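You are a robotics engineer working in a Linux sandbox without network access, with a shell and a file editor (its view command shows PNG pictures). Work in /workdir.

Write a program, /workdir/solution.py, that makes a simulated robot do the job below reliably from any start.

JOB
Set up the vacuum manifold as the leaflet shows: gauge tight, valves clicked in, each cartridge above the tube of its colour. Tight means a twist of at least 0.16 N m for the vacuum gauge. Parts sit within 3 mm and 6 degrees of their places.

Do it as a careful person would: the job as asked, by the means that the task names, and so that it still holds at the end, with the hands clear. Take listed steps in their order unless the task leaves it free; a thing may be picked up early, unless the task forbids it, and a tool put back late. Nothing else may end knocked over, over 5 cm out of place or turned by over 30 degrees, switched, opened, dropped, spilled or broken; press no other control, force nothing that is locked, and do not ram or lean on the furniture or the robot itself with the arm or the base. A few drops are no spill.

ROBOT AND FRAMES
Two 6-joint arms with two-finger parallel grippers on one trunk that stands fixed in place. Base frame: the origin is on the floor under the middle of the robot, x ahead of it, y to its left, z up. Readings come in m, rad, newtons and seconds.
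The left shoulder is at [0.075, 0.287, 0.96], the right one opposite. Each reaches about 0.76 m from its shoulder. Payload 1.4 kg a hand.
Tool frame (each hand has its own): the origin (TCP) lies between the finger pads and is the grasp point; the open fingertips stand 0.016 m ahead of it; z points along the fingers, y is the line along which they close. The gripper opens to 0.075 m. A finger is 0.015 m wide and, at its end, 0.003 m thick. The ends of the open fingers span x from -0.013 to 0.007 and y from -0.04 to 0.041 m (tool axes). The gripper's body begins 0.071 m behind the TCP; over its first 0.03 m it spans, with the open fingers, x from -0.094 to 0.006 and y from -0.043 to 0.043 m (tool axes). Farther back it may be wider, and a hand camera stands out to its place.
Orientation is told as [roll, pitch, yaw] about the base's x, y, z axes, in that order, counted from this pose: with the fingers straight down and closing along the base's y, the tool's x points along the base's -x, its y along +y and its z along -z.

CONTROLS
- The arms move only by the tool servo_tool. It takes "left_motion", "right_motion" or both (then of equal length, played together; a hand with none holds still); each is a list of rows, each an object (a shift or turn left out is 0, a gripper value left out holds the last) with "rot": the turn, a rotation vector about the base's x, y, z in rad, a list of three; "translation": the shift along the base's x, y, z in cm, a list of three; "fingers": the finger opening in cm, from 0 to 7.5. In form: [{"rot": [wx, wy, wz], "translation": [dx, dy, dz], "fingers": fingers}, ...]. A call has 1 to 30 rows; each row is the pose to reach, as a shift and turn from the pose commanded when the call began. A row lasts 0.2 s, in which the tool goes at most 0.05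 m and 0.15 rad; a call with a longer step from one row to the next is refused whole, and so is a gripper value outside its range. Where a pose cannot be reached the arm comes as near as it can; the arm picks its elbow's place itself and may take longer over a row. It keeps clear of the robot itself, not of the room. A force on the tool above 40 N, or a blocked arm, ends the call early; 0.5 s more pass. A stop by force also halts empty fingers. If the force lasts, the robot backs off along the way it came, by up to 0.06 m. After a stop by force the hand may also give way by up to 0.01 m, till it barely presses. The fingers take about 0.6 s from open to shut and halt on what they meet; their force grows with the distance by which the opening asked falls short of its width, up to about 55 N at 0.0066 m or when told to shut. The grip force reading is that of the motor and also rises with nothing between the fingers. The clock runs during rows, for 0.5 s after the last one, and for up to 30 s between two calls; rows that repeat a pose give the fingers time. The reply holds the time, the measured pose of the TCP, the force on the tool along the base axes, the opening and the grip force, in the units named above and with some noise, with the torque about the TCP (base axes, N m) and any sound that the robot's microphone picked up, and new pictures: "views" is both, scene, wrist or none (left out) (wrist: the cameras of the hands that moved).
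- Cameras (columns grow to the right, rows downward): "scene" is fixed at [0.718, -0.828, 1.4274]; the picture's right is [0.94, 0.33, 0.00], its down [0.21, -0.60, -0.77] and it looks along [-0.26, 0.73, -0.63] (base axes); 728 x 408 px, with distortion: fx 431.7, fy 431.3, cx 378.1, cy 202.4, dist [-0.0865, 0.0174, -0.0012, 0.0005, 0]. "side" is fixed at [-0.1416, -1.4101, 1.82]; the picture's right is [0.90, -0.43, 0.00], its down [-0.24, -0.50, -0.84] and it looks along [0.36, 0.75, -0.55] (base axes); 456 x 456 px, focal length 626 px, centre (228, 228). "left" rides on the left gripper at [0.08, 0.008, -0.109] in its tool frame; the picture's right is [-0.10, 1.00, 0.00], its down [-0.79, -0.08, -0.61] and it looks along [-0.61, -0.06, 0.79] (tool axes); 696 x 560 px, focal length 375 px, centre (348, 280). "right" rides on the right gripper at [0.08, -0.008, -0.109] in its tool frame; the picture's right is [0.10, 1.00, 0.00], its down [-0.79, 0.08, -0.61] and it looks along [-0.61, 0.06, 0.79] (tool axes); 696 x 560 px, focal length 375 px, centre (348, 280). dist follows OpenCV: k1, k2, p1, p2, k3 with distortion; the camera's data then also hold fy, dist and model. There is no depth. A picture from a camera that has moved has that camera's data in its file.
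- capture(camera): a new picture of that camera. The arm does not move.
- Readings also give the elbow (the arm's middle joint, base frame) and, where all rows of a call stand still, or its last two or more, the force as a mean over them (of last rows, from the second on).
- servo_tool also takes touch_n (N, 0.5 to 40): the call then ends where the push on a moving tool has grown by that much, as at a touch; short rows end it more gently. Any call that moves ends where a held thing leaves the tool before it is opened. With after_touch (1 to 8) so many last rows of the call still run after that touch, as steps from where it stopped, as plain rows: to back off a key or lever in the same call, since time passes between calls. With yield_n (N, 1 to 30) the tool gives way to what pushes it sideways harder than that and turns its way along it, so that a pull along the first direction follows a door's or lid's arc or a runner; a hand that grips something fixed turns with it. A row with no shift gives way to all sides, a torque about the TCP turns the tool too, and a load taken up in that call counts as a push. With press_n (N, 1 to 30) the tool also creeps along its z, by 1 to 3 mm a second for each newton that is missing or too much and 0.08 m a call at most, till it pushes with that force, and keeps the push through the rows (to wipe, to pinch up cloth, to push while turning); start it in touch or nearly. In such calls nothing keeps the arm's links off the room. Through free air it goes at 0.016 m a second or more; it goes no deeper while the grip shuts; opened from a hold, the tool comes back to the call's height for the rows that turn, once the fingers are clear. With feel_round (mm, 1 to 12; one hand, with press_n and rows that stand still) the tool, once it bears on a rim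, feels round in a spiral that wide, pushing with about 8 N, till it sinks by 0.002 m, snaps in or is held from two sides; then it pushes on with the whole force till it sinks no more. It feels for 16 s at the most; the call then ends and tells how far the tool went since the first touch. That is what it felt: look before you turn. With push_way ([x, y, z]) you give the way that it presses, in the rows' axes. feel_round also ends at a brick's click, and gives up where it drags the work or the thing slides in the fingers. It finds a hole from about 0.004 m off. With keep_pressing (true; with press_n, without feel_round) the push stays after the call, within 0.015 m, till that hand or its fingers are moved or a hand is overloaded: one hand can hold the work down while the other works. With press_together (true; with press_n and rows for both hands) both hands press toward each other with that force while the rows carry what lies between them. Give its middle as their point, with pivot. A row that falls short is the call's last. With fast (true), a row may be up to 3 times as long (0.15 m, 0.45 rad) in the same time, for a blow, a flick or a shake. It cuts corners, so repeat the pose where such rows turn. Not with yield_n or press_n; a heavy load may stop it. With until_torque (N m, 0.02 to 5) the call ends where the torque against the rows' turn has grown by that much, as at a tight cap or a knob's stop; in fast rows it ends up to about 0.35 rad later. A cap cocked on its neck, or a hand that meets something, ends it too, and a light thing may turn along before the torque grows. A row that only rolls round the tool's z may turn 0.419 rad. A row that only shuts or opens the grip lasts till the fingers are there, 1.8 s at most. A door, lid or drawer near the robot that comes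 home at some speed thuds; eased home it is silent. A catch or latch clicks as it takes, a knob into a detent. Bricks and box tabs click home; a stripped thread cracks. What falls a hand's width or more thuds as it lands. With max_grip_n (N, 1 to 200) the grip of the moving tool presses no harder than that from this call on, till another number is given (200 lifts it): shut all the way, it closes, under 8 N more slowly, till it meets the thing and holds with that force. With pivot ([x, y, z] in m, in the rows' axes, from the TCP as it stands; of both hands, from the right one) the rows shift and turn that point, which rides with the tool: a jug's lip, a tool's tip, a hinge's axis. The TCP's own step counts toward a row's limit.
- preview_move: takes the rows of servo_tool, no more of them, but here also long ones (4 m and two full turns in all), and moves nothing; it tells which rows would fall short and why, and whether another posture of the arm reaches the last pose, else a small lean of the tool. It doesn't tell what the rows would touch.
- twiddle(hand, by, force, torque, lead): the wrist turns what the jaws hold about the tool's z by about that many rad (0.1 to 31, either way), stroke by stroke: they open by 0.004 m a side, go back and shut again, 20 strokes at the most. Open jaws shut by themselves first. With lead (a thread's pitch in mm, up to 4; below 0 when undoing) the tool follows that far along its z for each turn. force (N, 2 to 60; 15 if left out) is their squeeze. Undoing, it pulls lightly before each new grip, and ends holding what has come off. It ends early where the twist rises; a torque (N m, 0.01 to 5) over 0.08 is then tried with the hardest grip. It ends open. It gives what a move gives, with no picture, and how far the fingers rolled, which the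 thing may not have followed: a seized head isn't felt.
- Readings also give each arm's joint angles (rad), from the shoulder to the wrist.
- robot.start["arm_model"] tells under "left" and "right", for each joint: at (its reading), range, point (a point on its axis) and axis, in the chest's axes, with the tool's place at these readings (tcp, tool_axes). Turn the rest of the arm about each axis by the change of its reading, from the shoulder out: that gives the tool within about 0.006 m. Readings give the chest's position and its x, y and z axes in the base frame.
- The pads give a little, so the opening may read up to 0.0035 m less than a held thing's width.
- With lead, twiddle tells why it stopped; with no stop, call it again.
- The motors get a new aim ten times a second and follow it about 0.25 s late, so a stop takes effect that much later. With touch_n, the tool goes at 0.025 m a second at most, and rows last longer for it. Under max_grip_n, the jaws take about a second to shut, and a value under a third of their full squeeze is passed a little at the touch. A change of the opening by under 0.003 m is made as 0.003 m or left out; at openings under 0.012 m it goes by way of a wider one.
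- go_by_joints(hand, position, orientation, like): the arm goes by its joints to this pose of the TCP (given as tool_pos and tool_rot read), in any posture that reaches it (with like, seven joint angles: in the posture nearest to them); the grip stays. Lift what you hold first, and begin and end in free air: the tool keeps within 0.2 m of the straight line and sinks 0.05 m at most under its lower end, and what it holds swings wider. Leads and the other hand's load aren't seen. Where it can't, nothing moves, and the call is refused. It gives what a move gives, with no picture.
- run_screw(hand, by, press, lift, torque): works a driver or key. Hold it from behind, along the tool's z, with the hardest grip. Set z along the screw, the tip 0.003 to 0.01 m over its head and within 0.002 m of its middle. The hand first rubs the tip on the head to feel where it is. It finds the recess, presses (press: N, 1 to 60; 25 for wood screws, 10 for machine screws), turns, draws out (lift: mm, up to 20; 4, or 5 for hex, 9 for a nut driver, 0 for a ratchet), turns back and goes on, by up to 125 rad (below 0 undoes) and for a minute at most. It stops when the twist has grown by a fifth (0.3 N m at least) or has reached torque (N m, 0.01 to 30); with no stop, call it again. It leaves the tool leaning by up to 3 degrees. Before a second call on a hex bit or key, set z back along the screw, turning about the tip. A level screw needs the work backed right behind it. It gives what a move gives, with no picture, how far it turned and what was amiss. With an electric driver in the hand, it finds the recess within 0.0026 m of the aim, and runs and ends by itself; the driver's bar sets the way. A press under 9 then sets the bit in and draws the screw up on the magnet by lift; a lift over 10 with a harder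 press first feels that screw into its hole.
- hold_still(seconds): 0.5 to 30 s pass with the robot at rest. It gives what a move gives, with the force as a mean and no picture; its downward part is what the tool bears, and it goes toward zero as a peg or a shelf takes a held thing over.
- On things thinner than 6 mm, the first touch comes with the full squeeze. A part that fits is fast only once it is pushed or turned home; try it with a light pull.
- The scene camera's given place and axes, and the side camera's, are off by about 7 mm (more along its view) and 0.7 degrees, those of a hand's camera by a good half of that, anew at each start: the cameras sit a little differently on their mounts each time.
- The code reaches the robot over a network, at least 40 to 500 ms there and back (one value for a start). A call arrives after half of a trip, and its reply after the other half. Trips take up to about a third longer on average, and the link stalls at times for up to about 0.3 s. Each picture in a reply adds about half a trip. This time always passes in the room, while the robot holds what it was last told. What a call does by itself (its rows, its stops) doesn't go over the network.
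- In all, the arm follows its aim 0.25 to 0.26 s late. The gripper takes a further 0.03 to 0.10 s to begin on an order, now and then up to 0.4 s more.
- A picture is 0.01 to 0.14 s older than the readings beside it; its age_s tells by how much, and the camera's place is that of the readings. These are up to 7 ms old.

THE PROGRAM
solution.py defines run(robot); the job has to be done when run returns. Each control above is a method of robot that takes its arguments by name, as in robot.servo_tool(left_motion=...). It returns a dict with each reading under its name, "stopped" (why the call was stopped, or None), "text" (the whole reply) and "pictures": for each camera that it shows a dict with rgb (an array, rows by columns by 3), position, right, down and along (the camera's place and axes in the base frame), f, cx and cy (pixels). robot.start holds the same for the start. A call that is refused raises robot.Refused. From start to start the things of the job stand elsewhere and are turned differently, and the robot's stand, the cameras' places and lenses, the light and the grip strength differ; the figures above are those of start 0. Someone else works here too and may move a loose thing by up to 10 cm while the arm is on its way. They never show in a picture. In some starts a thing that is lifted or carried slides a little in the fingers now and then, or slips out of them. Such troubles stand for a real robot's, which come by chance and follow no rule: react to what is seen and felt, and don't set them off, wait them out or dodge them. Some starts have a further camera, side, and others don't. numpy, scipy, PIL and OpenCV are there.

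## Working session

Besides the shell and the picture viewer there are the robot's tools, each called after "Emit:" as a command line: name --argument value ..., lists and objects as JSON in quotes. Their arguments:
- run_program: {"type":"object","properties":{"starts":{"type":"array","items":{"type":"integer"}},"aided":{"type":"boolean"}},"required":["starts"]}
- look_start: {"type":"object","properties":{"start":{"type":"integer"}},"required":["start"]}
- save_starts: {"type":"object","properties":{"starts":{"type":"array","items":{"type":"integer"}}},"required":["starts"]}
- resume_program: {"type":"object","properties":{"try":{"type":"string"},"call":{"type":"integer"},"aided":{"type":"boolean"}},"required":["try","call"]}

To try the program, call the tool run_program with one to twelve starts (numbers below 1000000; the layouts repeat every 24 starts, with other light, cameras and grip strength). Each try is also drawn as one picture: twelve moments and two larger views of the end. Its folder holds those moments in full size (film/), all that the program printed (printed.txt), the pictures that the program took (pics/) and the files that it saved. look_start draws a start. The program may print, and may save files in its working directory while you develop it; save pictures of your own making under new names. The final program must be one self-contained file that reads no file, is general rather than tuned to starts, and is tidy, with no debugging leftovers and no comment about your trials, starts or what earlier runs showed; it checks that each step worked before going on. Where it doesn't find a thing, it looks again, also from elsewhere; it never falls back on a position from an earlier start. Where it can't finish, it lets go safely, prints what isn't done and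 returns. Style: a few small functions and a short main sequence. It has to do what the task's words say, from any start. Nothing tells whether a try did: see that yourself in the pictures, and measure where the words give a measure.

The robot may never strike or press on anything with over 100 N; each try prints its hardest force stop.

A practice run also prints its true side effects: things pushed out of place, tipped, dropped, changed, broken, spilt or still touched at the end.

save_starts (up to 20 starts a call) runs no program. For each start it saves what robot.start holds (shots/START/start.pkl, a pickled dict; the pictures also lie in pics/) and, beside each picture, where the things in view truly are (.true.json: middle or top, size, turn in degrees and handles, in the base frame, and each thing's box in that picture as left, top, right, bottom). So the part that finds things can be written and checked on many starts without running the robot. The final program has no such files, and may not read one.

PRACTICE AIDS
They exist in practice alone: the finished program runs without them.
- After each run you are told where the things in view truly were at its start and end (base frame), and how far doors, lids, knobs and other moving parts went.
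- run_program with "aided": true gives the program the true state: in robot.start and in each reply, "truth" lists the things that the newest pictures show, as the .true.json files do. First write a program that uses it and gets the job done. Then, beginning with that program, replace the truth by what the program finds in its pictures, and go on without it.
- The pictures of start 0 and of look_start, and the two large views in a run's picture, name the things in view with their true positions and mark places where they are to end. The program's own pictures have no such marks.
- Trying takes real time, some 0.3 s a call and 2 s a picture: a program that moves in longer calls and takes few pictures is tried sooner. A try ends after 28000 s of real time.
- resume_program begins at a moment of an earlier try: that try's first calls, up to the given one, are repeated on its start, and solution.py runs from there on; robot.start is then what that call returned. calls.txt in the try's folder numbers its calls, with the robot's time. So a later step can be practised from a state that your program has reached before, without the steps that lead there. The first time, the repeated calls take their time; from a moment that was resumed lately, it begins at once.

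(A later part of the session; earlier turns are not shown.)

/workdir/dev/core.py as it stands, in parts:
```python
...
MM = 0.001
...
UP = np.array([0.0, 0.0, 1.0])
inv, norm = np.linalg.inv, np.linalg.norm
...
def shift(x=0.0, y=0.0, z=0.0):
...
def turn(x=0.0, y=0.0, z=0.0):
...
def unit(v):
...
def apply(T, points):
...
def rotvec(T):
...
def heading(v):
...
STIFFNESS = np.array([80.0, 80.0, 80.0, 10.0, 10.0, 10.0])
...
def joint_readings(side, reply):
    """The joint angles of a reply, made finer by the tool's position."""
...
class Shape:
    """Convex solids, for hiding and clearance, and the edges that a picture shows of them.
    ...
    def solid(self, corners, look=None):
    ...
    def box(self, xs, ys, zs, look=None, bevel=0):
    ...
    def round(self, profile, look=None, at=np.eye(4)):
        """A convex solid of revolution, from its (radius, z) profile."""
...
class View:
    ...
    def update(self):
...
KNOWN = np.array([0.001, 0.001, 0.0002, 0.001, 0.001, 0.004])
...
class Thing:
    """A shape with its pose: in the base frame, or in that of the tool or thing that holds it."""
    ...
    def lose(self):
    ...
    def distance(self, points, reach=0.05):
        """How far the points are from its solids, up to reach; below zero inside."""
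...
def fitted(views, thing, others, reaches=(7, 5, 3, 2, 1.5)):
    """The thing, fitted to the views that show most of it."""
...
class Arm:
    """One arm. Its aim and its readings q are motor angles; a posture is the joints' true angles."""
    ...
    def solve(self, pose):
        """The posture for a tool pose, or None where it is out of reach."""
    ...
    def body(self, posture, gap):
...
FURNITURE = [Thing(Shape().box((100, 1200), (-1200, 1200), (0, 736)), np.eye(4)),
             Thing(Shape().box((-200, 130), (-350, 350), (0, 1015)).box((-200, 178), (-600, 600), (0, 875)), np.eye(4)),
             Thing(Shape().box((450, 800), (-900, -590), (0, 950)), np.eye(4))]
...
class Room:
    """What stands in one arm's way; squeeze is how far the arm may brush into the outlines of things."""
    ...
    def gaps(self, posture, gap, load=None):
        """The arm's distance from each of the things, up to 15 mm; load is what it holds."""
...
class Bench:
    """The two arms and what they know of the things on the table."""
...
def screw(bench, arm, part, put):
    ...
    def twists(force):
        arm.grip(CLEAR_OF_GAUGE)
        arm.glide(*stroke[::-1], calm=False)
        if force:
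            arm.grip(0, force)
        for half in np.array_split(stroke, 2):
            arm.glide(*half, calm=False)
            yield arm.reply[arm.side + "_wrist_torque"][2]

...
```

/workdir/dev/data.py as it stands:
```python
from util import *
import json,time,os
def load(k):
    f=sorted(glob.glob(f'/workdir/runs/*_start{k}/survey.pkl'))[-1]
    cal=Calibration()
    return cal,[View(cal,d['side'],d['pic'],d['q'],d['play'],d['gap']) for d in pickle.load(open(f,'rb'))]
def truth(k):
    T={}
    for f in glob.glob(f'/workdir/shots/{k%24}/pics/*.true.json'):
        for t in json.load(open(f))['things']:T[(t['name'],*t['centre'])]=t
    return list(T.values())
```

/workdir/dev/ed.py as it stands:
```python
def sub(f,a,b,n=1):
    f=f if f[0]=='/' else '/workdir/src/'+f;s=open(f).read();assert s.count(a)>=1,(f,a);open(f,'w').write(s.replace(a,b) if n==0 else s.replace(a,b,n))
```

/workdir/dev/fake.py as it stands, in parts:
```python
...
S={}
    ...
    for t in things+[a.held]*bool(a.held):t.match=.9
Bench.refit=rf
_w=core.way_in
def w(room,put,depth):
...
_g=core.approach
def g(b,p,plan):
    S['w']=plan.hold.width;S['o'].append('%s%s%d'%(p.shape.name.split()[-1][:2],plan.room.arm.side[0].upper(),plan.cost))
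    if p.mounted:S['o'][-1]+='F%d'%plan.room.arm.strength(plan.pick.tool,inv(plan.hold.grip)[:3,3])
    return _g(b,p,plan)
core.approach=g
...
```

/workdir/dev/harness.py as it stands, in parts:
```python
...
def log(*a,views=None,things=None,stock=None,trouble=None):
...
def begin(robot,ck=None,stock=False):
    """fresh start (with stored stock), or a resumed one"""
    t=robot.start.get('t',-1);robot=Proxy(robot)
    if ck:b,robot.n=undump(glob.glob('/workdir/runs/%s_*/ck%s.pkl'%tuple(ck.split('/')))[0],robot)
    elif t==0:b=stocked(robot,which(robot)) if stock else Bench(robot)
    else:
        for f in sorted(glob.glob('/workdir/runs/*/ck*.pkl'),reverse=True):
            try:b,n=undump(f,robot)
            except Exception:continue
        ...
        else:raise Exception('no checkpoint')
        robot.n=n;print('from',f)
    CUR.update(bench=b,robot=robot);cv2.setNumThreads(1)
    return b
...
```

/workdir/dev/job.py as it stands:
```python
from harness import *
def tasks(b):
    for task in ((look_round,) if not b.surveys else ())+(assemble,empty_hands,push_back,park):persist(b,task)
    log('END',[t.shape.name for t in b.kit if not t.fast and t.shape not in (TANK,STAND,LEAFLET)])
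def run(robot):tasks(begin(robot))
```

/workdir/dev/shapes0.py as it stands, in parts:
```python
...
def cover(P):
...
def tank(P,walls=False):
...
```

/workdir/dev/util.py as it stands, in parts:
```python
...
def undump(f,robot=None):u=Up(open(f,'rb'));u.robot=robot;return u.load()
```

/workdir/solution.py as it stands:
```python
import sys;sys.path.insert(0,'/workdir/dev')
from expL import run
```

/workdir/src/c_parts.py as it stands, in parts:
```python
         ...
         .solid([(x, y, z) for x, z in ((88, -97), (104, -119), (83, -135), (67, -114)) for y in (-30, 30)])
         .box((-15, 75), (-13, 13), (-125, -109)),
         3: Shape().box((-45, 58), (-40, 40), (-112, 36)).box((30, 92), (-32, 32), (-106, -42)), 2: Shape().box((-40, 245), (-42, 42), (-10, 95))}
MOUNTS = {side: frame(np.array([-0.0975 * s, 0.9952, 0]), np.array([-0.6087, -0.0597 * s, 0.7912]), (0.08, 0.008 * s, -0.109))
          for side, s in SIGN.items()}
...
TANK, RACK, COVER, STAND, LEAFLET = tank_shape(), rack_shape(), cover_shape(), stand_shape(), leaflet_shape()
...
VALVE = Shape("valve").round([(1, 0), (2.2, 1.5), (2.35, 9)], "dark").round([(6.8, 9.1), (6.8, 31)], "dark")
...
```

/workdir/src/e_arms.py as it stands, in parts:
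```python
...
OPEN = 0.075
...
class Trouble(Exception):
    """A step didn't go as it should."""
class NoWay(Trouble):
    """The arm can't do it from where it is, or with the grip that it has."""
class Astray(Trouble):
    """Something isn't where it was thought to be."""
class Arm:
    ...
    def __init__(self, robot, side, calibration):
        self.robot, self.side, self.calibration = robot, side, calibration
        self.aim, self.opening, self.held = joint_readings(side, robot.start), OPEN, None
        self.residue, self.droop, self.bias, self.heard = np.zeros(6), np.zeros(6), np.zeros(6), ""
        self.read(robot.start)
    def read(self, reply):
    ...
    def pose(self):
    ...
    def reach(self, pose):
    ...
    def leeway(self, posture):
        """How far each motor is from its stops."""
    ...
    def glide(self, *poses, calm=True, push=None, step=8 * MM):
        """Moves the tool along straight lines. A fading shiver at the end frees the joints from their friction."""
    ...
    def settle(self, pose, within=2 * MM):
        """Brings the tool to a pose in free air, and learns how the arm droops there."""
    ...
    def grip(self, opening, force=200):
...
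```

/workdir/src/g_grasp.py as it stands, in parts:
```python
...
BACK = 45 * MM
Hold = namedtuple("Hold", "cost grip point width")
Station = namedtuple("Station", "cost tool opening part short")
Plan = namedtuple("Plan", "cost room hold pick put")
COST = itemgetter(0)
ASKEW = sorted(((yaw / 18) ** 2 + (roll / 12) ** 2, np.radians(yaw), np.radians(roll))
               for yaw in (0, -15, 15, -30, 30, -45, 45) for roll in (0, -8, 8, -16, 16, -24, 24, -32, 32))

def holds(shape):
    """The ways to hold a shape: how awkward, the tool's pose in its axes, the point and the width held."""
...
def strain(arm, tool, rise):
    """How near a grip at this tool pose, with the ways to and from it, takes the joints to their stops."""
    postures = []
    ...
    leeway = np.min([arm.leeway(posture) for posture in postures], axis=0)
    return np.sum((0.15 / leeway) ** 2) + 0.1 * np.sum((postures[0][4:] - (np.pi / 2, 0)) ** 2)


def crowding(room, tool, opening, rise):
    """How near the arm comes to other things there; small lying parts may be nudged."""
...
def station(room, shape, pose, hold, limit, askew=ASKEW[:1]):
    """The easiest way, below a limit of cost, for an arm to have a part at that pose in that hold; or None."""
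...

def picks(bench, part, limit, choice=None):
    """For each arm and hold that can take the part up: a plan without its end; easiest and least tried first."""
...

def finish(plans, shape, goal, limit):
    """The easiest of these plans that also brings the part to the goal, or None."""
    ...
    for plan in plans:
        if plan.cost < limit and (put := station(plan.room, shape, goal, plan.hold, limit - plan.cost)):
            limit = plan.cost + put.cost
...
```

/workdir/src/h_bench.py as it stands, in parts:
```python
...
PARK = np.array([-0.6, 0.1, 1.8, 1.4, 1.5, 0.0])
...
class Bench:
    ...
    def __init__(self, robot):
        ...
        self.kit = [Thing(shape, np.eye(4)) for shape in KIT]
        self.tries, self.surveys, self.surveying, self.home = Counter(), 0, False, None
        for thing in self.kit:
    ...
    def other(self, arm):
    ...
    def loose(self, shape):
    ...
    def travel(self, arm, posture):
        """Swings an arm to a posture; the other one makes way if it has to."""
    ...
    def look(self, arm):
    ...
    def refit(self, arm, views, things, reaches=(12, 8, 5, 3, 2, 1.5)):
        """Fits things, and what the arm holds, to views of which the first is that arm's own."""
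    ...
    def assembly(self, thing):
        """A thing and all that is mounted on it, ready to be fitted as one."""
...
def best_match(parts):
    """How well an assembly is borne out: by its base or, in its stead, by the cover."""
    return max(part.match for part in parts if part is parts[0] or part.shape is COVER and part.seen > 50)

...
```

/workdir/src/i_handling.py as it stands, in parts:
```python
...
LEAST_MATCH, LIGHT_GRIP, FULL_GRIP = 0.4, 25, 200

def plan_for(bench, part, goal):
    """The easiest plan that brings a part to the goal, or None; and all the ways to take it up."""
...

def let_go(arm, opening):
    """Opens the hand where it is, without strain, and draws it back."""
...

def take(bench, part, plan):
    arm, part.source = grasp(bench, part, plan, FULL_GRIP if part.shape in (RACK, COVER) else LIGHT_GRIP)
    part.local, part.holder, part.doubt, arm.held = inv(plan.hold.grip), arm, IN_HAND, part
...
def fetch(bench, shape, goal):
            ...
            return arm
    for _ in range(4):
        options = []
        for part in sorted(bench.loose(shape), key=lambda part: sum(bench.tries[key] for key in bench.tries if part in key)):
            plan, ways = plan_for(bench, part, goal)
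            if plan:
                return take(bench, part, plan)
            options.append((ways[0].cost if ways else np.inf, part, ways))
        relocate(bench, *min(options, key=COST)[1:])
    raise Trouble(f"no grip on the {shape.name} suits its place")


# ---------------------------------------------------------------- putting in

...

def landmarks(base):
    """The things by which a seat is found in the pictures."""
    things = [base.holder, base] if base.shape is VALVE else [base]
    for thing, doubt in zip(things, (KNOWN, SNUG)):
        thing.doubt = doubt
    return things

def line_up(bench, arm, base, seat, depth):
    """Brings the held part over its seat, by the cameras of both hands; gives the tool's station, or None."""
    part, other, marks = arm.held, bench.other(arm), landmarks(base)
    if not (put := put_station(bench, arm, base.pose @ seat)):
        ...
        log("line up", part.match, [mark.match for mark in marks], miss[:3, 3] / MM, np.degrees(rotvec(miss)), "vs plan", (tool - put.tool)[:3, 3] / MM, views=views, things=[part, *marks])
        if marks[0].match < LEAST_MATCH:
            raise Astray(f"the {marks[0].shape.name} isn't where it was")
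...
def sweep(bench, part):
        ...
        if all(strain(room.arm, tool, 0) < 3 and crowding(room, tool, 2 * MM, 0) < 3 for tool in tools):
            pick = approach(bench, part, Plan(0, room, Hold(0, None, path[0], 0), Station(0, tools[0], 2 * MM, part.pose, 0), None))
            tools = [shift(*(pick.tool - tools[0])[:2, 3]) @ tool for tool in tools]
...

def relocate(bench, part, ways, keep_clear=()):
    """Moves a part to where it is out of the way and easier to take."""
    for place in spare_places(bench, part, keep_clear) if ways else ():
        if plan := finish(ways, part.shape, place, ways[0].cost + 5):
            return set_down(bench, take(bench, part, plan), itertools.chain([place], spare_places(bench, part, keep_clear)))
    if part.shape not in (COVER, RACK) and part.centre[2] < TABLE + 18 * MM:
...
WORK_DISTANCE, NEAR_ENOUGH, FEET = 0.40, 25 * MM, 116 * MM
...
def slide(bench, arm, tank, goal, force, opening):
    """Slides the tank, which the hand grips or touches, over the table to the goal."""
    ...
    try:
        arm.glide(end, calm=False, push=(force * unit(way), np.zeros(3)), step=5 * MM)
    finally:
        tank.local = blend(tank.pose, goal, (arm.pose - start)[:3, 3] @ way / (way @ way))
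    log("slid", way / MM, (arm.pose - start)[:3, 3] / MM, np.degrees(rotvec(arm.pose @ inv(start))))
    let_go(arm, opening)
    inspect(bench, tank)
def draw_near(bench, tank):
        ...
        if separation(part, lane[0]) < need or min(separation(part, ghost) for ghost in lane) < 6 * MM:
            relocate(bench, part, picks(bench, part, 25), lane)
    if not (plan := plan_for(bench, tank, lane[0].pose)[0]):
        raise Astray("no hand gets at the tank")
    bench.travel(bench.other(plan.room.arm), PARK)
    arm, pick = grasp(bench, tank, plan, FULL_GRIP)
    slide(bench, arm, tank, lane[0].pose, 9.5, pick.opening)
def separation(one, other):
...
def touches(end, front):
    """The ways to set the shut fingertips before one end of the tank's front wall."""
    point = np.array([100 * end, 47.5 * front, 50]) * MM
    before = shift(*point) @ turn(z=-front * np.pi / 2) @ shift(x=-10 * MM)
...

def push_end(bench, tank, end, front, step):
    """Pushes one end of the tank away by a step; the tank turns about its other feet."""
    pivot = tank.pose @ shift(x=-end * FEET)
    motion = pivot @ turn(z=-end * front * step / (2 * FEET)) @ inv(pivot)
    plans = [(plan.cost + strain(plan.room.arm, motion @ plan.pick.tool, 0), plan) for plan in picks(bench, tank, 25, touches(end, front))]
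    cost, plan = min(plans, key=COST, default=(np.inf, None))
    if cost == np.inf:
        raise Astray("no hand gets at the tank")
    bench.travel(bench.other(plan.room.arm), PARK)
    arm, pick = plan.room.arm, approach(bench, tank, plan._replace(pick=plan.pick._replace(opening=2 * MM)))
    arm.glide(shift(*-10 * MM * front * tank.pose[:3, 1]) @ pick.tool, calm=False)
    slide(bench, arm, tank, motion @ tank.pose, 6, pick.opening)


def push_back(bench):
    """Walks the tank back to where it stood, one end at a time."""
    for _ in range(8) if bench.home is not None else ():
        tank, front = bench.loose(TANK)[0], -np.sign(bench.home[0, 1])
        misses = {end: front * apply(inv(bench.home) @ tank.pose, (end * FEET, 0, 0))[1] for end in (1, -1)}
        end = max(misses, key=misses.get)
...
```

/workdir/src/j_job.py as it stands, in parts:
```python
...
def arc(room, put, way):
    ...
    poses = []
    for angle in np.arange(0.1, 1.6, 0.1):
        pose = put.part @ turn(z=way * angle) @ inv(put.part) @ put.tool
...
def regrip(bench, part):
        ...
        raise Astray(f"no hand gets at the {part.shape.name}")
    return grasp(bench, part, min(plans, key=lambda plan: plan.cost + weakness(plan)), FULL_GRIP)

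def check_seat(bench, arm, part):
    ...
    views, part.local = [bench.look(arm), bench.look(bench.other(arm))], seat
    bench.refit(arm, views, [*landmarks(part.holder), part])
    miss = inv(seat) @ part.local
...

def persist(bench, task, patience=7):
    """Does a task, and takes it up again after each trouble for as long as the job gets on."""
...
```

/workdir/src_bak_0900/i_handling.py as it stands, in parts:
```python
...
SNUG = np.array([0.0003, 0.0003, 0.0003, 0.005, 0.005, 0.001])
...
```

```bash
cd /workdir; rm -rf src_bak_1130; cp -r src src_bak_1130; cd dev; cat > e1.py <<'E'
from ed import sub
# hand model
sub('c_parts.py',""".box((-15, 75), (-13, 13), (-125, -109)),
""",""".box((-15, 75), (-13, 13), (-125, -109))
         .solid([(x, y, z) for x, z in ((7, -36), (-50, -36), (-94, -54), (-94, -62), (7, -62)) for y in (-20, 20)]),
""")
sub('c_parts.py',"""(-106, -42)), 2: Shape()""","""(-106, -42)),
         2: Shape()""")
# planning
sub('g_grasp.py','"cost room hold pick put"','"cost room part hold pick put"')
sub('g_grasp.py','''    """How near a grip at this tool pose, with the ways to and from it, takes the joints to their stops."""''',
'''    """How near a grip at this tool pose takes the arm to its stops, to full stretch or to a grip that has failed."""''')
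sub('g_grasp.py','''    return np.sum((0.15 / leeway) ** 2) + 0.1 * np.sum((postures[0][4:] - (np.pi / 2, 0)) ** 2)
''','''    repeats = [np.exp(-(norm((tool - old)[:3, 3]) / 0.03) ** 2 - (norm(tool[:3, :3] - old[:3, :3]) / 0.5) ** 2) for old in arm.failed]
    stretch = (0.4 / (leeway[2] + 0.08)) ** 4
    return np.sum((0.15 / leeway) ** 2) + 0.1 * np.sum((postures[0][4:] - (np.pi / 2, 0)) ** 2) + stretch + 4 * sum(repeats)
''')
s=open('/workdir/src/g_grasp.py').read()
a=s.index('def picks(');b=s.index('def finish(')
s=s[:a]+'''def picks(bench, parts, limit, choice=None):
    """Plans without an end: how each arm can take up each of the parts in each hold. The easiest come first."""
    plans = []
    for room, part in itertools.product([bench.room(arm, PARK) for arm in bench.arms], parts):
        lying = [way for way in ASKEW if abs(way[1]) < 0.6] if part.pose[2, 2] < 0.9 else ASKEW[:1]
        for hold in choice or holds(part.shape):
            if pick := station(room, part.shape, part.pose, hold, limit - hold.cost, ASKEW if part.shape is COVER else lying):
                hold = hold._replace(grip=hold.grip @ shift(z=-pick.short))
                plans.append(Plan(hold.cost + pick.cost, room, part, hold, pick, None))
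    return sorted(plans, key=COST)


def safest(plans):
    least = min((plan.pick.cost for plan in plans), default=0)
    return [plan for plan in plans if plan.pick.cost < least + 3]


'''+s[b:]
s=s.replace('def finish(plans, shape, goal, limit):','def finish(plans, goal, limit):').replace('station(plan.room, shape, goal,','station(plan.room, plan.part.shape, goal,')
s=s.replace('for yaw in (0, -15, 15, -30, 30, -45, 45)','for yaw in (0, -14, 14, -28, 28, -45, 45)')
open('/workdir/src/g_grasp.py','w').write(s)
sub('e_arms.py','''self.aim, self.opening, self.held = joint_readings(side, robot.start), OPEN, None''','''self.aim, self.opening, self.held, self.failed = joint_readings(side, robot.start), OPEN, None, []''')
sub('h_bench.py','''self.tries, self.surveys, self.surveying, self.home = Counter(), 0, False, None''','''self.surveys, self.surveying, self.home = 0, False, None''')
sub('h_bench.py','''by its base or, in its stead, by the cover."""
    return max(part.match for part in parts if part is parts[0] or part.shape is COVER and part.seen > 50)''',
'''by its base or, in the glass tank's stead, by the rack or the cover."""
    return max(part.match for part in parts if part is parts[0] or part.shape in (RACK, COVER) and part.seen > 50)''')
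s=open('/workdir/src/i_handling.py').read()
a=s.index('def plan_for(');b=s.index('def let_go(')
s=s[:a]+'''def plan_for(bench, parts, goal):
    """The easiest plan that brings one of the parts to the goal, or None; and the safest ways to take one up."""
    for pick_limit, limit in (5, 8), (25, 14):
        ways = safest(picks(bench, parts, pick_limit))
        if plan := finish(ways, goal, limit):
            break
    return plan, ways


def neighbours(bench, part, within):
    return [thing for thing in bench.things if thing is not part and not thing.holder
            and thing.shape not in (TANK, LEAFLET) and separation(part, thing) < within]


def spot(bench, arm, part):
    """Fits a part and its neighbours to a close look; gives the motion from where it was thought to be."""
    before, parts, views = part.pose, bench.assembly(part), [bench.look(arm)]
    bench.refit(arm, views, parts)
    log("spot", part.match, part.seen, (part.pose - before)[:3, 3] / MM, np.degrees(rotvec(part.pose @ inv(before))), views=views, things=parts)
    if best_match(parts) < LEAST_MATCH:
        part.local = part.local @ inv(part.pose) @ before
        if len(parts) == 1:
            part.lose()
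        raise Astray(f"the {part.shape.name} isn't where it was")
    for thing in neighbours(bench, part, 40 * MM) if part.pose[2, 2] < 0.9 else ():
        again = fitted(views, Thing(thing.shape, thing.pose), [other for other in bench.things if other is not thing])
        log("  neighbour", thing.shape.name, again.match, again.seen, (again.pose - thing.pose)[:3, 3] / MM)
        if again.match > 0.55 and again.seen > 30:
            thing.local = again.local
    return part.pose @ inv(before)


def approach(bench, plan):
    """Brings the hand to a part as planned, by a look from close by; gives its station there."""
    if any(arm.held for arm in bench.arms):
        raise NoWay("a hand is still full")
    arm, part, pick = plan.room.arm, plan.part, plan.pick
    log("plan", part.shape.name, arm.side, plan.cost, plan.hold.point / MM, plan.hold.cost, plan.pick.cost)
    arm.opening, arm.heard = min(pick.opening, OPEN), ""
    arm.failed.append(pick.tool)
    bench.travel(arm, arm.reach(pick.tool @ shift(z=-BACK)))
    moved = spot(bench, arm, part)
    tool, far = moved @ pick.tool, norm((moved @ pick.tool - pick.tool)[:3, 3]) > 12 * MM or norm(rotvec(moved)) > 0.25
    if far or crowding(bench.room(arm, PARK, squeeze=1.5 * MM), tool, pick.opening, 0) == np.inf:
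        raise Trouble(f"the {part.shape.name} lies otherwise than it seemed")
    try:
        arm.glide(tool @ shift(z=-BACK / 2), calm=False)
        arm.settle(tool, 1.5 * MM)
    except Trouble:
        arm.glide(tool @ shift(z=-BACK), calm=False)
        raise
    return pick._replace(tool=tool, part=moved @ pick.part)


def grasp(bench, plan, force):
    arm, pick = plan.room.arm, approach(bench, plan)
    arm.grip(0, force)
    log("grip", arm.gap / MM, (arm.pose - pick.tool)[:3, 3] / MM)
    if abs(arm.gap - plan.hold.width) > 5 * MM:
        let_go(arm, max(pick.opening, arm.gap + 6 * MM))
        raise Trouble(f"the grip on the {plan.part.shape.name} failed")
    arm.failed.pop()
    return arm, pick


'''+s[b:]
a=s.index('def take(');b=s.index('# ---------------------------------------------------------------- putting in')
t=s[a:b]
t=t.replace('''def take(bench, part, plan):
    arm, part.source = grasp(bench, part, plan,''','''def take(bench, plan):
    part = plan.part
    arm, part.source = grasp(bench, plan,''')
t=t[:t.index('    for _ in range(4):')]+'''    for _ in range(4):
        plan, ways = plan_for(bench, bench.loose(shape), goal)
        if plan:
            return take(bench, plan)
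        relocate(bench, ways[0].part if ways else bench.loose(shape)[0])
    raise Trouble(f"no grip on the {shape.name} suits its place")


'''
s=s[:a]+t+s[b:]
open('/workdir/src/i_handling.py','w').write(s)
f='i_handling.py'
sub(f,'''def landmarks(base):
    """The things by which a seat is found in the pictures."""
    things = [base.holder, base] if base.shape is VALVE else [base]
    for thing, doubt in zip(things, (KNOWN, SNUG)):
        thing.doubt = doubt
    return things''','''def landmarks(bench, base):
    """The things by which a seat is found in the pictures."""
    things = [base.holder, base] if base.shape is VALVE else [base]
    things += [thing for thing in bench.things if thing.holder is base and thing.shape is RACK]
    for thing in things:
        thing.doubt = SNUG if thing.shape is VALVE else KNOWN
    return things''')
sub(f,'bench.other(arm), landmarks(base)','bench.other(arm), landmarks(bench, base)')
sub(f,'if marks[0].match < LEAST_MATCH:','if best_match(marks) < LEAST_MATCH:')
sub('j_job.py','[*landmarks(part.holder), part]','[mark for mark in landmarks(bench, part.holder) if mark is not part] + [part]')
sub(f,'approach(bench, part, Plan(0, room, Hold(','approach(bench, Plan(0, room, part, Hold(')
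sub(f,'''def relocate(bench, part, ways, keep_clear=()):
    """Moves a part to where it is out of the way and easier to take."""
''','''def relocate(bench, part, keep_clear=()):
    """Moves a part to where it is out of the way and easier to take."""
    ways = safest(picks(bench, [part], 25))
''')
sub(f,'finish(ways, part.shape, place,','finish(ways, place,')
sub(f,'take(bench, part, plan), itertools','take(bench, plan), itertools')
sub(f,'relocate(bench, part, picks(bench, part, 25), lane)','relocate(bench, part, lane)')
sub(f,'plan_for(bench, tank, lane[0].pose)','plan_for(bench, [tank], lane[0].pose)')
sub(f,'grasp(bench, tank, plan, FULL_GRIP)','grasp(bench, plan, FULL_GRIP)')
s=open('/workdir/src/i_handling.py').read()
a=s.index('def push_end(');b=s.index('def push_back(')
s=s[:a]+'''def push_end(bench, tank, end, front, step):
    """Pushes one end of the tank away by a step, with the hand well clear of the cover; it turns about its other feet."""
    def trouble(plan):
        arm, tool = plan.room.arm, touch @ plan.pick.tool
        room = Room(arm, FURNITURE[:1] + bench.assembly(tank)[1:], [], -5 * MM)
        return plan.cost + strain(arm, motion @ tool, 0) + crowding(room, tool, 2 * MM, 0)

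    pivot, touch = tank.pose @ shift(x=-end * FEET), shift(*-8 * MM * front * tank.pose[:3, 1])
    motion = pivot @ turn(z=-end * front * step / (2 * FEET)) @ inv(pivot)
    plan = min(picks(bench, [tank], 25, touches(end, front)), key=trouble, default=None)
    if not plan or trouble(plan) == np.inf:
        raise Astray("no hand gets at the tank")
    bench.travel(bench.other(plan.room.arm), PARK)
    arm, pick = plan.room.arm, approach(bench, plan._replace(pick=plan.pick._replace(opening=2 * MM)))
    arm.glide(touch @ pick.tool, calm=False)
    slide(bench, arm, tank, motion @ tank.pose, 8, pick.opening)


'''+s[b:]
open('/workdir/src/i_handling.py','w').write(s)
sub('j_job.py','picks(bench, part, 25)','picks(bench, [part], 25)')
sub('j_job.py','grasp(bench, part, min(','grasp(bench, min(')
sub('j_job.py','np.arange(0.1, 1.6, 0.1)','np.arange(0.1, 1.15, 0.1)')
sub('j_job.py','patience=7','patience=12')
sub('/workdir/dev/fake.py','''def g(b,p,plan):
    S['w']=plan.hold.width;S['o'].append('%s%s%d'%(p.shape.name.split()[-1][:2],plan.room.arm.side[0].upper(),plan.cost))''','''def g(b,plan):
    p=plan.part;S['w']=plan.hold.width;S['o'].append('%s%s%d'%(p.shape.name.split()[-1][:2],plan.room.arm.side[0].upper(),plan.cost))
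    if plan.pick.cost>3.5:S['o'][-1]+='(%d:%s)'%(plan.pick.cost,','.join(t.shape.name.split()[-1][:2] for t in neighbours(b,p,.03)))''')
sub('/workdir/dev/fake.py','_g(b,p,plan)','_g(b,plan)')
sub('/workdir/dev/fake.py','Bench.refit=rf','Bench.refit=rf\ncore.fitted=lambda v,t,o:t')
E
python3 e1.py && python3 build.py && export OMP_NUM_THREADS=1 && (timeout 560 python3 fake.py 14 12 6 > f1.txt 2>&1 & timeout 560 python3 fake.py 11 19 4 > f2.txt 2>&1; wait; cat f1.txt f2.txt)
```

```text
14 raR0 T6 T6 taR0 tuR0 tuR0 tuR0 tuR0 tuR0 coL1 gaL0 S17/6 vaR1 vaL0F34 vaR2 vaR5 v vaL2 vaR0F34 vaR2 v vaR3 vaR10 v vaR3 vaR0F34 caR2 caR6 v caL2 caR8(5:) caR1 caR2 v caR1 
   !!no hand gets at the tank @push_end<push_back
 
   !!no hand gets at the tank @push_end<push_back
 
   !!no hand gets at the tank @push_end<push_back
 
   !!no hand gets at the tank @push_end<push_back
 sim 1180 pics 143 cpu 148
12 raR0 T6 T6 taL0 tuR0 tuR0 tuR0 tuR0 tuR0 coL1 v coL2 gaL0 S21/10 vaR2 vaL0F34 vaR2 vaR2 v vaR7 vaR10 v vaR4 vaR0F33 vaR16(7:st) v vaR3 vaR0F34 caR0 SWEPT[ 0.     0.036 -0.018] 
   !!no hand gets at the red cartridge @relocate<fetch<mount
 caR5 caR4 caR3 v caR3 caR1 caR2 taL4(4:) taL1 taR0 sim 1290 pics 147 cpu 148
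6 raL0 T6 T6 taL0 tuR2 tuL1 tuR1 tuR0 tuR0 coL3 gaL0 S21/10 vaR4 vaL0F34 vaR5 v vaR2 vaL0F34 vaR8 v vaR2 vaL0F34 vaR9 (noway0) v vaR3 vaL0F34 vaR13(4:st,ca) v vaR2 vaL0F34 caL7(5:) caR1 caL2 caL2 (noway4) caR2 taR4(3:) 
   !!no hand gets at the tank @push_end<push_back
 
   !!no hand gets at the tank @push_end<push_back
 
   !!no hand gets at the tank @push_end<push_back
 
   !!no hand gets at the tank @push_end<push_back
 sim 1288 pics 149 cpu 138
11 raR0 T6 T6 taR0 tuR0 tuR0 tuR0 tuR0 tuR0 coL3 gaL1 S19/9 vaR3 vaL0F34 vaR2 vaR0F34 vaR5 vaR0F34 vaR3 v vaR3 vaR0F34 vaR11 v vaR3 vaR0F34 caR1 caR5 v caL2 caR4 caR3 caR2 
   !!no hand gets at the tank @push_end<push_back
 
   !!no hand gets at the tank @push_end<push_back
 
   !!no hand gets at the tank @push_end<push_back
 
   !!no hand gets at the tank @push_end<push_back
 sim 1144 pics 143 cpu 99
19 raL0 T6 T6 taL0 tuR1 tuR1 tuR0 tuR0 tuR0 coL3 gaL0 S23/12 vaR1 vaL0F34 vaL2 vaR2 vaL0F34 vaR3 v vaR3 vaL0F34 vaR3 v vaR3 vaR0F34 caR5 caR1 caR3 caR3 caR3 
   !!no hand gets at the tank @push_end<push_back
 
   !!no hand gets at the tank @push_end<push_back
 
   !!no hand gets at the tank @push_end<push_back
 
   !!no hand gets at the tank @push_end<push_back
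 sim 1123 pics 137 cpu 106
4 raL0 T6 T6 vaR3 v taL0 tuR1 tuL1 tuR0 tuR0 tuR0 coL3 gaL0 S23/12 vaR2 vaL0F34 vaR3 vaL0F34 vaR3 vaL0F34 vaL2 (noway0) v vaL3 vaR3 v vaR1 v vaR2 vaL0F34 caL3 caL3 caR3 caR3 caR1 
   !!no hand gets at the tank @push_end<push_back
 
   !!no hand gets at the tank @push_end<push_back
 
   !!no hand gets at the tank @push_end<push_back
 
   !!no hand gets at the tank @push_end<push_back
 sim 1214 pics 143 cpu 97
```

```bash
cd /workdir/dev; export OMP_NUM_THREADS=1; cat > t1.py <<'E'
from data import *
core.log=lambda *a,**k:0
for k in (14,6,11):
  b,_=undump(f'fail{k}.pkl');tank=b.loose(TANK)[0];cover=[t for t in b.kit if t.shape is COVER][0]
  print(k,tank.pose[:3,3].round(3),np.degrees(heading(tank.pose[:3,0])))
  for end in (1,-1):
    keys=[(yaw,lean,spin) for yaw in (0, -0.4, 0.4, -0.8, 0.8) for lean in (0.5, 0.7, 0.9, 1.1) for spin in (0, -0.8, 0.8, -1.57, 1.57)]
    H=touches(end,-1);out=[]
    for key,h in zip(keys,H):
        for p in picks(b,[tank],25,[h]):
            T=shift(*.008*tank.pose[:3,1])@p.pick.tool;q=p.room.arm.solve(T)
            pts=np.vstack([apply(x.pose,x.shape.skin) for x in p.room.arm.body(q,.002)])
            out.append((round(cover.distance(pts).min()/MM),p.room.arm.side[0],key,round(p.cost,1),round(p.pick.opening/MM)))
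    print(end,len(out),sorted(out)[::-1][:6])
E
python3 t1.py
```

```text
14 [ 0.404 -0.049  0.74 ] -89.63405637812521
1 14 [(4, 'r', (0, 0.5, 1.57), np.float64(10.9), 7), (4, 'r', (0, 0.5, -1.57), np.float64(0.8), 7), (4, 'r', (-0.4, 0.7, 0.8), np.float64(2.2), 7), (4, 'l', (0, 0.5, 1.57), np.float64(6.9), 7), (4, 'l', (-0.4, 0.7, 0.8), np.float64(0.8), 7), (3, 'l', (-0.8, 0.7, 0.8), np.float64(1.8), 7)]
-1 12 [(12, 'r', (0, 0.7, -1.57), np.float64(4.7), 12), (4, 'r', (0.8, 0.7, -0.8), np.float64(1.9), 7), (4, 'r', (0.4, 0.7, -0.8), np.float64(0.8), 7), (4, 'r', (0, 0.5, -1.57), np.float64(0.7), 7), (4, 'r', (-0.4, 0.7, -1.57), np.float64(1.2), 7), (4, 'l', (0, 0.5, 1.57), np.float64(0.7), 7)]
6 [0.423 0.147 0.74 ] -79.19068776583796
1 57 [(21, 'l', (0, 0.9, 1.57), np.float64(0.8), 14), (18, 'l', (0.4, 1.1, 1.57), np.float64(1.0), 14), (17, 'r', (0.8, 1.1, -0.8), np.float64(4.0), 7), (15, 'r', (0, 0.7, -1.57), np.float64(0.9), 7), (15, 'l', (0, 0.7, 1.57), np.float64(0.4), 7), (12, 'r', (0.8, 1.1, 1.57), np.float64(2.1), 7)]
-1 15 [(4, 'r', (0.8, 0.7, -0.8), np.float64(1.9), 7), (4, 'r', (0.4, 0.7, -0.8), np.float64(1.0), 7), (4, 'l', (0.4, 0.7, -0.8), np.float64(2.8), 7), (4, 'l', (0, 0.5, 1.57), np.float64(1.1), 7), (4, 'l', (0, 0.5, -1.57), np.float64(5.8), 7), (2, 'l', (-0.4, 0.5, 1.57), np.float64(4.1), 7)]
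11 [ 0.404 -0.048  0.74 ] -89.07023954472605
1 13 [(4, 'r', (0, 0.5, -1.57), np.float64(0.8), 7), (4, 'r', (-0.4, 0.7, 0.8), np.float64(2.6), 7), (4, 'l', (0, 0.5, 1.57), np.float64(2.2), 7), (4, 'l', (-0.4, 0.7, 0.8), np.float64(0.8), 7), (3, 'l', (-0.8, 0.7, 0.8), np.float64(1.8), 7), (2, 'r', (0.4, 0.5, -1.57), np.float64(2.4), 7)]
-1 12 [(12, 'r', (0, 0.7, -1.57), np.float64(4.3), 12), (4, 'r', (0.8, 0.7, -0.8), np.float64(1.9), 7), (4, 'r', (0.4, 0.7, -0.8), np.float64(0.8), 7), (4, 'r', (0, 0.5, -1.57), np.float64(0.7), 7), (4, 'r', (-0.4, 0.7, -1.57), np.float64(1.2), 7), (4, 'l', (0, 0.5, 1.57), np.float64(0.7), 7)]
```

```bash
cd /workdir/dev; cat > e1.py <<'E'
from ed import sub
f='i_handling.py'
sub(f,'''        room = Room(arm, FURNITURE[:1] + bench.assembly(tank)[1:], [], -5 * MM)
        return plan.cost + strain(arm, motion @ tool, 0) + crowding(room, tool, 2 * MM, 0)
''','''        cost = plan.cost + strain(arm, tool, 0) + strain(arm, motion @ tool, 0)
        return cost if cost == np.inf else cost - 500 * Room(arm, bench.assembly(tank)[1:], [], 0).gaps(arm.reach(tool), 2 * MM).min(initial=1)
''')
sub(f,'def trouble(plan):','def drawback(plan):');sub(f,'key=trouble','key=drawback');sub(f,'or trouble(plan)','or drawback(plan)')
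sub(f,'100 * end','108 * end')
sub(f,'for lean in (0.5, 0.7, 0.9, 1.1)','for lean in (0.5, 0.6, 0.7, 0.9)')
sub(f,'push=(force * unit(way), np.zeros(3))','push=(force * unit(way) + 1.5 * UP, np.zeros(3))')
sub('/workdir/dev/harness.py',"    CUR.update(bench=b,robot=robot)","    for a in b.arms:a.__dict__.setdefault('failed',[])\n    CUR.update(bench=b,robot=robot)")
E
python3 e1.py; python3 build.py job; grep -h "CHECKPOINT assembled" ../runs/036_start{6,7}/log.txt; cat > t1.py <<'E'
from harness import *
core.log=lambda *a,**k:0
def ap(b,plan):
    tank=plan.part;T=shift(*.008*tank.pose[:3,1])@plan.pick.tool;cover=[t for t in b.kit if t.shape is COVER][0];a=plan.room.arm
    print(a.side,plan.cost,(tank.pose[:3,:3].T@T[:3,2]).round(2),(tank.pose[:3,:3].T@T[:3,0]).round(2),a.solve(T).round(2),min(cover.distance(apply(x.pose,x.shape.skin)).min() for x in a.body(a.solve(T),.002))/MM);raise KeyError
core.approach=ap;Bench.travel=lambda *a:0
for k in (14,6,11,19,4):
  b,_=undump(f'fail{k}.pkl');tank=b.loose(TANK)[0]
  for end in (1,-1):
    try:push_end(b,tank,end,-1,.045)
    except KeyError:pass
E
OMP_NUM_THREADS=1 python3 t1.py
```

```text
[802 2107s 3318s 314s] CHECKPOINT assembled
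[876 2287s 3533s 334s] CHECKPOINT assembled
[934 2430s 3687s 347s] CHECKPOINT assembled
[857 2381s 3562s 297s] CHECKPOINT assembled
[917 2530s 3728s 309s] CHECKPOINT assembled
left 0.7955781962711046 [ 0.25  0.59 -0.76] [-0.87 -0.21 -0.45] [ 1.13  0.92  1.33  0.34  2.01 -0.19] 4.294228000361809
right 0.5514245080717302 [ 0.    0.56 -0.83] [ 1. -0. -0.] [ 1.1   0.82  1.52  0.5   2.08 -0.56] 9.834327211441721
left 0.42679096026374763 [ 0.    0.64 -0.76] [-1. -0. -0.] [ 0.97  0.68  1.83  0.3   2.2  -0.52] 14.694923789896833
left 1.1996853293047478 [ 0.    0.48 -0.88] [-1. -0. -0.] [ 0.48  0.17  2.57  0.    1.87 -0.96] 4.3435402129355305
left 0.7926262100719031 [ 0.25  0.59 -0.76] [-0.87 -0.21 -0.45] [ 1.14  0.9   1.36  0.33  2.02 -0.17] 4.294228000361809
right 0.550874942010978 [ 0.    0.56 -0.83] [ 1. -0. -0.] [ 1.12  0.82  1.54  0.49  2.09 -0.55] 9.834327211441556
left 0.5466344953022776 [ 0.    0.56 -0.83] [-1. -0. -0.] [ 1.06  0.7   1.77  0.35  2.07 -0.61] 9.859302209669622
left 1.0379724694032206 [ 0.    0.48 -0.88] [-1. -0. -0.] [ 0.58  0.24  2.5  -0.02  1.82 -1.06] 4.3435402129355305
left 0.5443413747890311 [ 0.    0.56 -0.83] [-1. -0. -0.] [ 1.04  0.68  1.8   0.35  2.07 -0.6 ] 9.859302209669567
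left 1.0631252219823282 [ 0.    0.48 -0.88] [-1. -0. -0.] [ 0.55  0.21  2.52 -0.01  1.82 -1.06] 4.343540212935586
```

```bash
cd /workdir/dev; python3 - <<'E'
from ed import sub
sub('i_handling.py','''np.degrees(rotvec(arm.pose @ inv(start))))
''','''np.degrees(rotvec(arm.pose @ inv(start))), "force", np.array(arm.reply[arm.side + "_ft_force"]))
''')
E
python3 build.py job; grep -c . ../runs/036_start6/calls.txt; ls ../runs/036_start6/ck* | tail -4
```

```text
989
../runs/036_start6/ck0779.pkl
../runs/036_start6/ck0802.pkl
../runs/036_start6/ck0876.pkl
../runs/036_start6/ck0934.pkl
```

Emit:
resume_program --try "036_start6" --call 802 --aided true

```text
start 6: the program ran to its end; ended at 2365 s after 102 calls; force stops 1, the hardest at 40 N; side effects: none; picture: runs/038_start6/film.png
truly, at the start (base frame, m): collection rack middle [0.394, 0.174, 0.786], turned -85.0 degrees; manifold cover middle [0.566, 0.463, 0.765], turned -109.0 degrees; collection tube middle [0.516, -0.192, 0.783], turned -92.0 degrees; sorbent cartridge middle [0.638, -0.036, 0.748], turned -173.0 degrees; collection tube middle [0.52, -0.072, 0.783], turned -92.0 degrees; sorbent cartridge middle [0.497, -0.318, 0.748], turned -30.0 degrees; collection tube middle [0.515, -0.232, 0.783], turned -92.0 degrees; sorbent cartridge middle [0.348, -0.064, 0.748], turned -42.0 degrees; collection tube middle [0.519, -0.112, 0.783], turned -92.0 degrees; sorbent cartridge middle [0.304, 0.06, 0.747], turned -45.0 degrees; collection tube middle [0.517, -0.152, 0.783], turned -92.0 degrees; sorbent cartridge middle [0.403, -0.09, 0.748], turned 0.0 degrees; vacuum gauge middle [0.36, 0.415, 0.755], turned 56.0 degrees; flow valve middle [0.66, -0.083, 0.747],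 turned 174.0 degrees; flow valve middle [0.302, 0.123, 0.747], turned -15.0 degrees; flow valve middle [0.61, -0.084, 0.747], turned -68.0 degrees
truly, at the end (base frame, m): collection rack middle [0.5, 0.15, 0.797], turned -91.0 degrees; manifold cover middle [0.5, 0.151, 0.848], turned -90.0 degrees; collection tube middle [0.5, 0.21, 0.794], turned -58.0 degrees; sorbent cartridge middle [0.501, 0.211, 0.922], turned 23.0 degrees; collection tube middle [0.5, 0.18, 0.794], turned -30.0 degrees; sorbent cartridge middle [0.5, 0.181, 0.922], turned 129.0 degrees; collection tube middle [0.5, 0.15, 0.794], turned -51.0 degrees; sorbent cartridge middle [0.5, 0.151, 0.922], turned 101.0 degrees; collection tube middle [0.5, 0.12, 0.794], turned -61.0 degrees; sorbent cartridge middle [0.5, 0.121, 0.922], turned 99.0 degrees; collection tube middle [0.499, 0.09, 0.794], turned -91.0 degrees; sorbent cartridge middle [0.5, 0.091, 0.922], turned 63.0 degrees; vacuum gauge middle [0.5, 0.041, 0.879], turned -34.0 degrees; flow valve middle [0.5, 0.121, 0.881], turned 154.0 degrees; flow valve middle [0.501, 0.181, 0.881], turned -172.0 degrees; flow valve middle [0.5, 0.091, 0.881], turned 140.0 degrees
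from /workdir/runs/036_start6/ck0802.pkl
assemble: the left arm was stopped: stopped in row 5 (left hand): the force on the tool passed its limit at 40 N (the readings are from after the stop); the commanded pose is now the measured one
```

```bash
cd /workdir; cut -c1-170 runs/038_start6/log.txt | grep -v -e CHECK -e "found" | sed 's/ ((tank.*//'
```

```text
[806 2119s 2286s 5s] inspect [0.417 0.147] -90.73 [0.8 -1.6]
[806 2119s 2286s 5s] push back 88.63 86.91 [-87.8 1.5]
[807 2125s 2292s 7s] plan tank right 0.42 [108 -47.5 50] 0.25 0.17
[809 2129s 2297s 7s] spot 0.66 210 [-2.5 -0.4 -0] [0.004 -0.004 0.009]
[811 2134s 2302s 7s]   settle [-1.6 0.6 -1.8]
[812 2137s 2304s 7s]   settle [0.01 0.491 0.613]
[814 2141s 2313s 8s] slid [45.9 -8.8 0] [44.5 -17.6 3.4] [-2.5 -0.8 10.1] force [-9.8 -0.7 2]
[821 2154s 2332s 11s] inspect [0.437 0.145] -80.86 [-1 -2.9]
[821 2154s 2332s 11s] push back 48.7 86.79 [-67.7 -0.2]
[822 2164s 2340s 13s] plan tank left 1.27 [-108 -47.5 50] 0.36 0.91
[824 2170s 2346s 14s] spot 0.61 194 [-3.9 1.1 -0] [-0.017 0.005 -0.159]
[826 2175s 2349s 14s]   settle [-0.4 -1.5 0.3]
[827 2178s 2351s 14s]   settle [-0.377 -0.339 0.284]
[829 2180s 2355s 14s] STOP stopped in row 5 (left hand): the force on the tool passed its limit at 40 N (the readings are from after the stop); the commanded pose is now 
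[830 2181s 2355s 14s] TROUBLE Astray the left arm was stopped: stopped in row 5 (left hand): the force on the tool passed its limit at 40 N (the readings are from after t
[871 2271s 2447s 21s] stock 20 missing ()
[875 2282s 2462s 26s] inspect [0.439 0.146] -82.22 [-0.021 0.399]
[875 2282s 2462s 26s] push back 49.94 82.6 [-66.3 0.3]
[876 2289s 2467s 27s] plan tank left 4.89 [-108 -47.5 50] 1.37 3.52
[878 2292s 2472s 28s] spot 0.67 194 [-3.5 1.6 -0] [-0.012 -0.02 0.388]
[880 2298s 2477s 28s]   settle [-0.307 0.535 -0.535]
[882 2303s 2493s 28s] slid [79 19.7 -0] [80.1 29.7 -0.3] [1.2 0.2 -17.9] force [-10.6 0.2 1.2]
[890 2324s 2515s 32s] inspect [0.476 0.149] -101.31 [0 2.2]
[890 2324s 2515s 32s] push back 50.92 6.65 [-28.8 3.9]
[891 2331s 2522s 33s] plan tank left 0.54 [108 -47.5 50] 0.25 0.29
[893 2335s 2527s 34s] spot 0.55 204 [-1.8 2.8 -0] [0.006 -0.034 0.247]
[895 2341s 2531s 34s]   settle [-0.861 0.371 0.513]
[897 2344s 2541s 34s] slid [42.6 -16.8 0] [42.5 -31 10] [-2.7 -0.7 9.8] force [-9.3 2.4 1]
[903 2357s 2559s 39s] inspect [0.497 0.146] -90.96 [-2.1 -3.1]
[903 2357s 2559s 39s] push back 9.21 6.56 [-7.9 0.6]
[903 2357s 2559s 39s] push back 9.21 6.56 [-7.9 0.6]
[904 2364s 2566s 39s] END ()
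```

```bash
cd /workdir/dev; cat > expM.py <<'E'
from harness import *
import job
def run(robot):
    b=begin(robot);n=[0];_s=core.slide;_p=Arm.play_rows
    def slide(b,arm,tank,goal,force,op):
        n[0]+=1
        if n[0]<2:return _s(b,arm,tank,goal,force,op)
        start=arm.pose
        def pr(a,aims,**k):
            for q in aims[:9]:
                _p(a,[q],**k);log('row',(a.pose-start)[:3,3]/MM,'aim',(a.tool(a.aim+a.error)-start)[:3,3]/MM,'F',np.array(a.reply[a.side+'_ft_force']),'T',np.array(a.reply[a.side+'_wrist_torque']),'tau',(a.aim-a.q)*STIFFNESS)
                if norm(a.reply[a.side+'_ft_force'])>25:break
            r=CUR['robot']
            for c in 'scene','side','right':
                try:cv2.imwrite(c+'.png',np.asarray(r.capture(camera=c)['pictures'][c]['rgb'])[...,::-1])
                except Exception as e:print(e)
            raise KeyError
        Arm.play_rows=pr
        _s(b,arm,tank,goal,force,op)
    core.slide=slide
    try:push_back(b)
    except (KeyError,Trouble) as e:print(repr(e))
E
sed -i 's/try:push_back(b)/try:inspect(b,b.loose(TANK)[0]);push_back(b)/' expM.py; python3 build.py expM
```

```text
(no output)
```

Emit:
resume_program --try "036_start6" --call 802 --aided true

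```text
start 6: the program ran to its end; ended at 2192 s after 40 calls; force stops 0; side effects: vm tank is still touched; picture: runs/039_start6/film.png
truly, at the start (base frame, m): collection rack middle [0.394, 0.174, 0.786], turned -85.0 degrees; manifold cover middle [0.566, 0.463, 0.765], turned -109.0 degrees; collection tube middle [0.516, -0.192, 0.783], turned -92.0 degrees; sorbent cartridge middle [0.638, -0.036, 0.748], turned -173.0 degrees; collection tube middle [0.52, -0.072, 0.783], turned -92.0 degrees; sorbent cartridge middle [0.497, -0.318, 0.748], turned -30.0 degrees; collection tube middle [0.515, -0.232, 0.783], turned -92.0 degrees; sorbent cartridge middle [0.348, -0.064, 0.748], turned -42.0 degrees; collection tube middle [0.519, -0.112, 0.783], turned -92.0 degrees; sorbent cartridge middle [0.304, 0.06, 0.747], turned -45.0 degrees; collection tube middle [0.517, -0.152, 0.783], turned -92.0 degrees; sorbent cartridge middle [0.403, -0.09, 0.748], turned 0.0 degrees; vacuum gauge middle [0.36, 0.415, 0.755], turned 56.0 degrees; flow valve middle [0.66, -0.083, 0.747], turned 174.0 degrees; flow valve middle [0.302, 0.123, 0.747], turned -15.0 degrees; flow valve middle [0.61, -0.084, 0.747], turned -68.0 degrees
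truly, at the end (base frame, m): collection rack middle [0.466, 0.155, 0.797], turned -90.0 degrees; manifold cover middle [0.467, 0.156, 0.848], turned -90.0 degrees; collection tube middle [0.466, 0.216, 0.794], turned -58.0 degrees; sorbent cartridge middle [0.466, 0.216, 0.922], turned 24.0 degrees; collection tube middle [0.467, 0.185, 0.794], turned -30.0 degrees; sorbent cartridge middle [0.466, 0.186, 0.922], turned 129.0 degrees; collection tube middle [0.467, 0.156, 0.794], turned -50.0 degrees; sorbent cartridge middle [0.466, 0.156, 0.922], turned 101.0 degrees; collection tube middle [0.467, 0.125, 0.794], turned -60.0 degrees; sorbent cartridge middle [0.466, 0.126, 0.922], turned 100.0 degrees; sorbent cartridge middle [0.466, 0.096, 0.922], turned 64.0 degrees; vacuum gauge middle [0.467, 0.046, 0.879], turned -34.0 degrees; flow valve middle [0.467, 0.126, 0.881], turned 155.0 degrees; flow valve middle [0.467, 0.186, 0.881], turned -171.0 degrees; flow valve middle [0.467, 0.096, 0.881], turned 141.0 degrees; flow valve middle [0.467, 0.216, 0.881], turned -126.0 degrees
from /workdir/runs/038_start6/ck0802.pkl
KeyError()
```

```bash
cd /workdir; grep -E "row|plan" runs/039_start6/log.txt | cut -d']' -f2- | cut -c1-190; cd runs/039_start6; python3 -c "
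import cv2,numpy as np,os
ims=[cv2.imread(c+'.png') for c in ('scene','side','right') if os.path.exists(c+'.png')]
ims=[cv2.resize(i,None,fx=500/i.shape[0],fy=500/i.shape[0]) for i in ims];cv2.imwrite('/workdir/v/a.png',np.hstack(ims))"
```

```text
 plan tank right 0.42 [108 -47.5 50] 0.25 0.17
 plan tank left 1.14 [-108 -47.5 50] 0.36 0.78
 row [1.3 0.5 1.2] aim [22.4 -1.1 13.2] F [-6.3 -1.6 1.9] T [0 -0.02 0.07] tau [-1.4 0.2 -1.1 -0.8 0.2 -0.3]
 row [6.3 2.6 3] aim [43.3 -2 30.1] F [-7.7 -0.7 -0.6] T [-0.03 0.11 -0.04] tau [-1.6 -0.5 -2.3 -1.4 0.4 -0.4]
 row [9.8 4.4 4.4] aim [48.7 -0.3 31.3] F [-10.9 -4.5 2.6] T [0 0.07 0.03] tau [-2 -0 -2.6 -1.4 0.3 -0.4]
 row [14.8 6.7 6] aim [54 1.3 32.7] F [-8.7 -2.1 2.7] T [0.02 -0.02 0.01] tau [-1.8 0.3 -2.5 -1.5 0.3 -0.3]
 row [23.7 10.3 6.2] aim [59.1 3.1 33.4] F [-5.2 -0.4 -1.5] T [-0.03 0.01 -0.03] tau [-0.8 -0.3 -2.8 -1.2 0.3 -0.3]
 row [24.4 10.8 6.6] aim [64.4 4.8 34.8] F [-12.7 -1.2 4.5] T [-0.05 0.03 -0.09] tau [-2 0 -3 -1.4 0.1 -0.4]
 row [27.6 12.3 7.4] aim [69.7 6.6 36.1] F [-12.2 -2.8 4.3] T [0.02 0.06 -0.01] tau [-1.9 0.7 -3.2 -1.5 0.2 -0.4]
 row [32.2 14.2 7.8] aim [74.9 8.4 37.2] F [-15.1 -1.9 5.6] T [-0.06 0.02 0.01] tau [-1.9 0.7 -3.1 -1.6 0.1 -0.3]
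 row [43.8 17.6 7.7] aim [79.9 10.3 37.9] F [-6.6 -0.4 -0.6] T [-0.04 0.07 -0.05] tau [-0.8 -0.7 -2.6 -1.3 0.1 -0.3]
```

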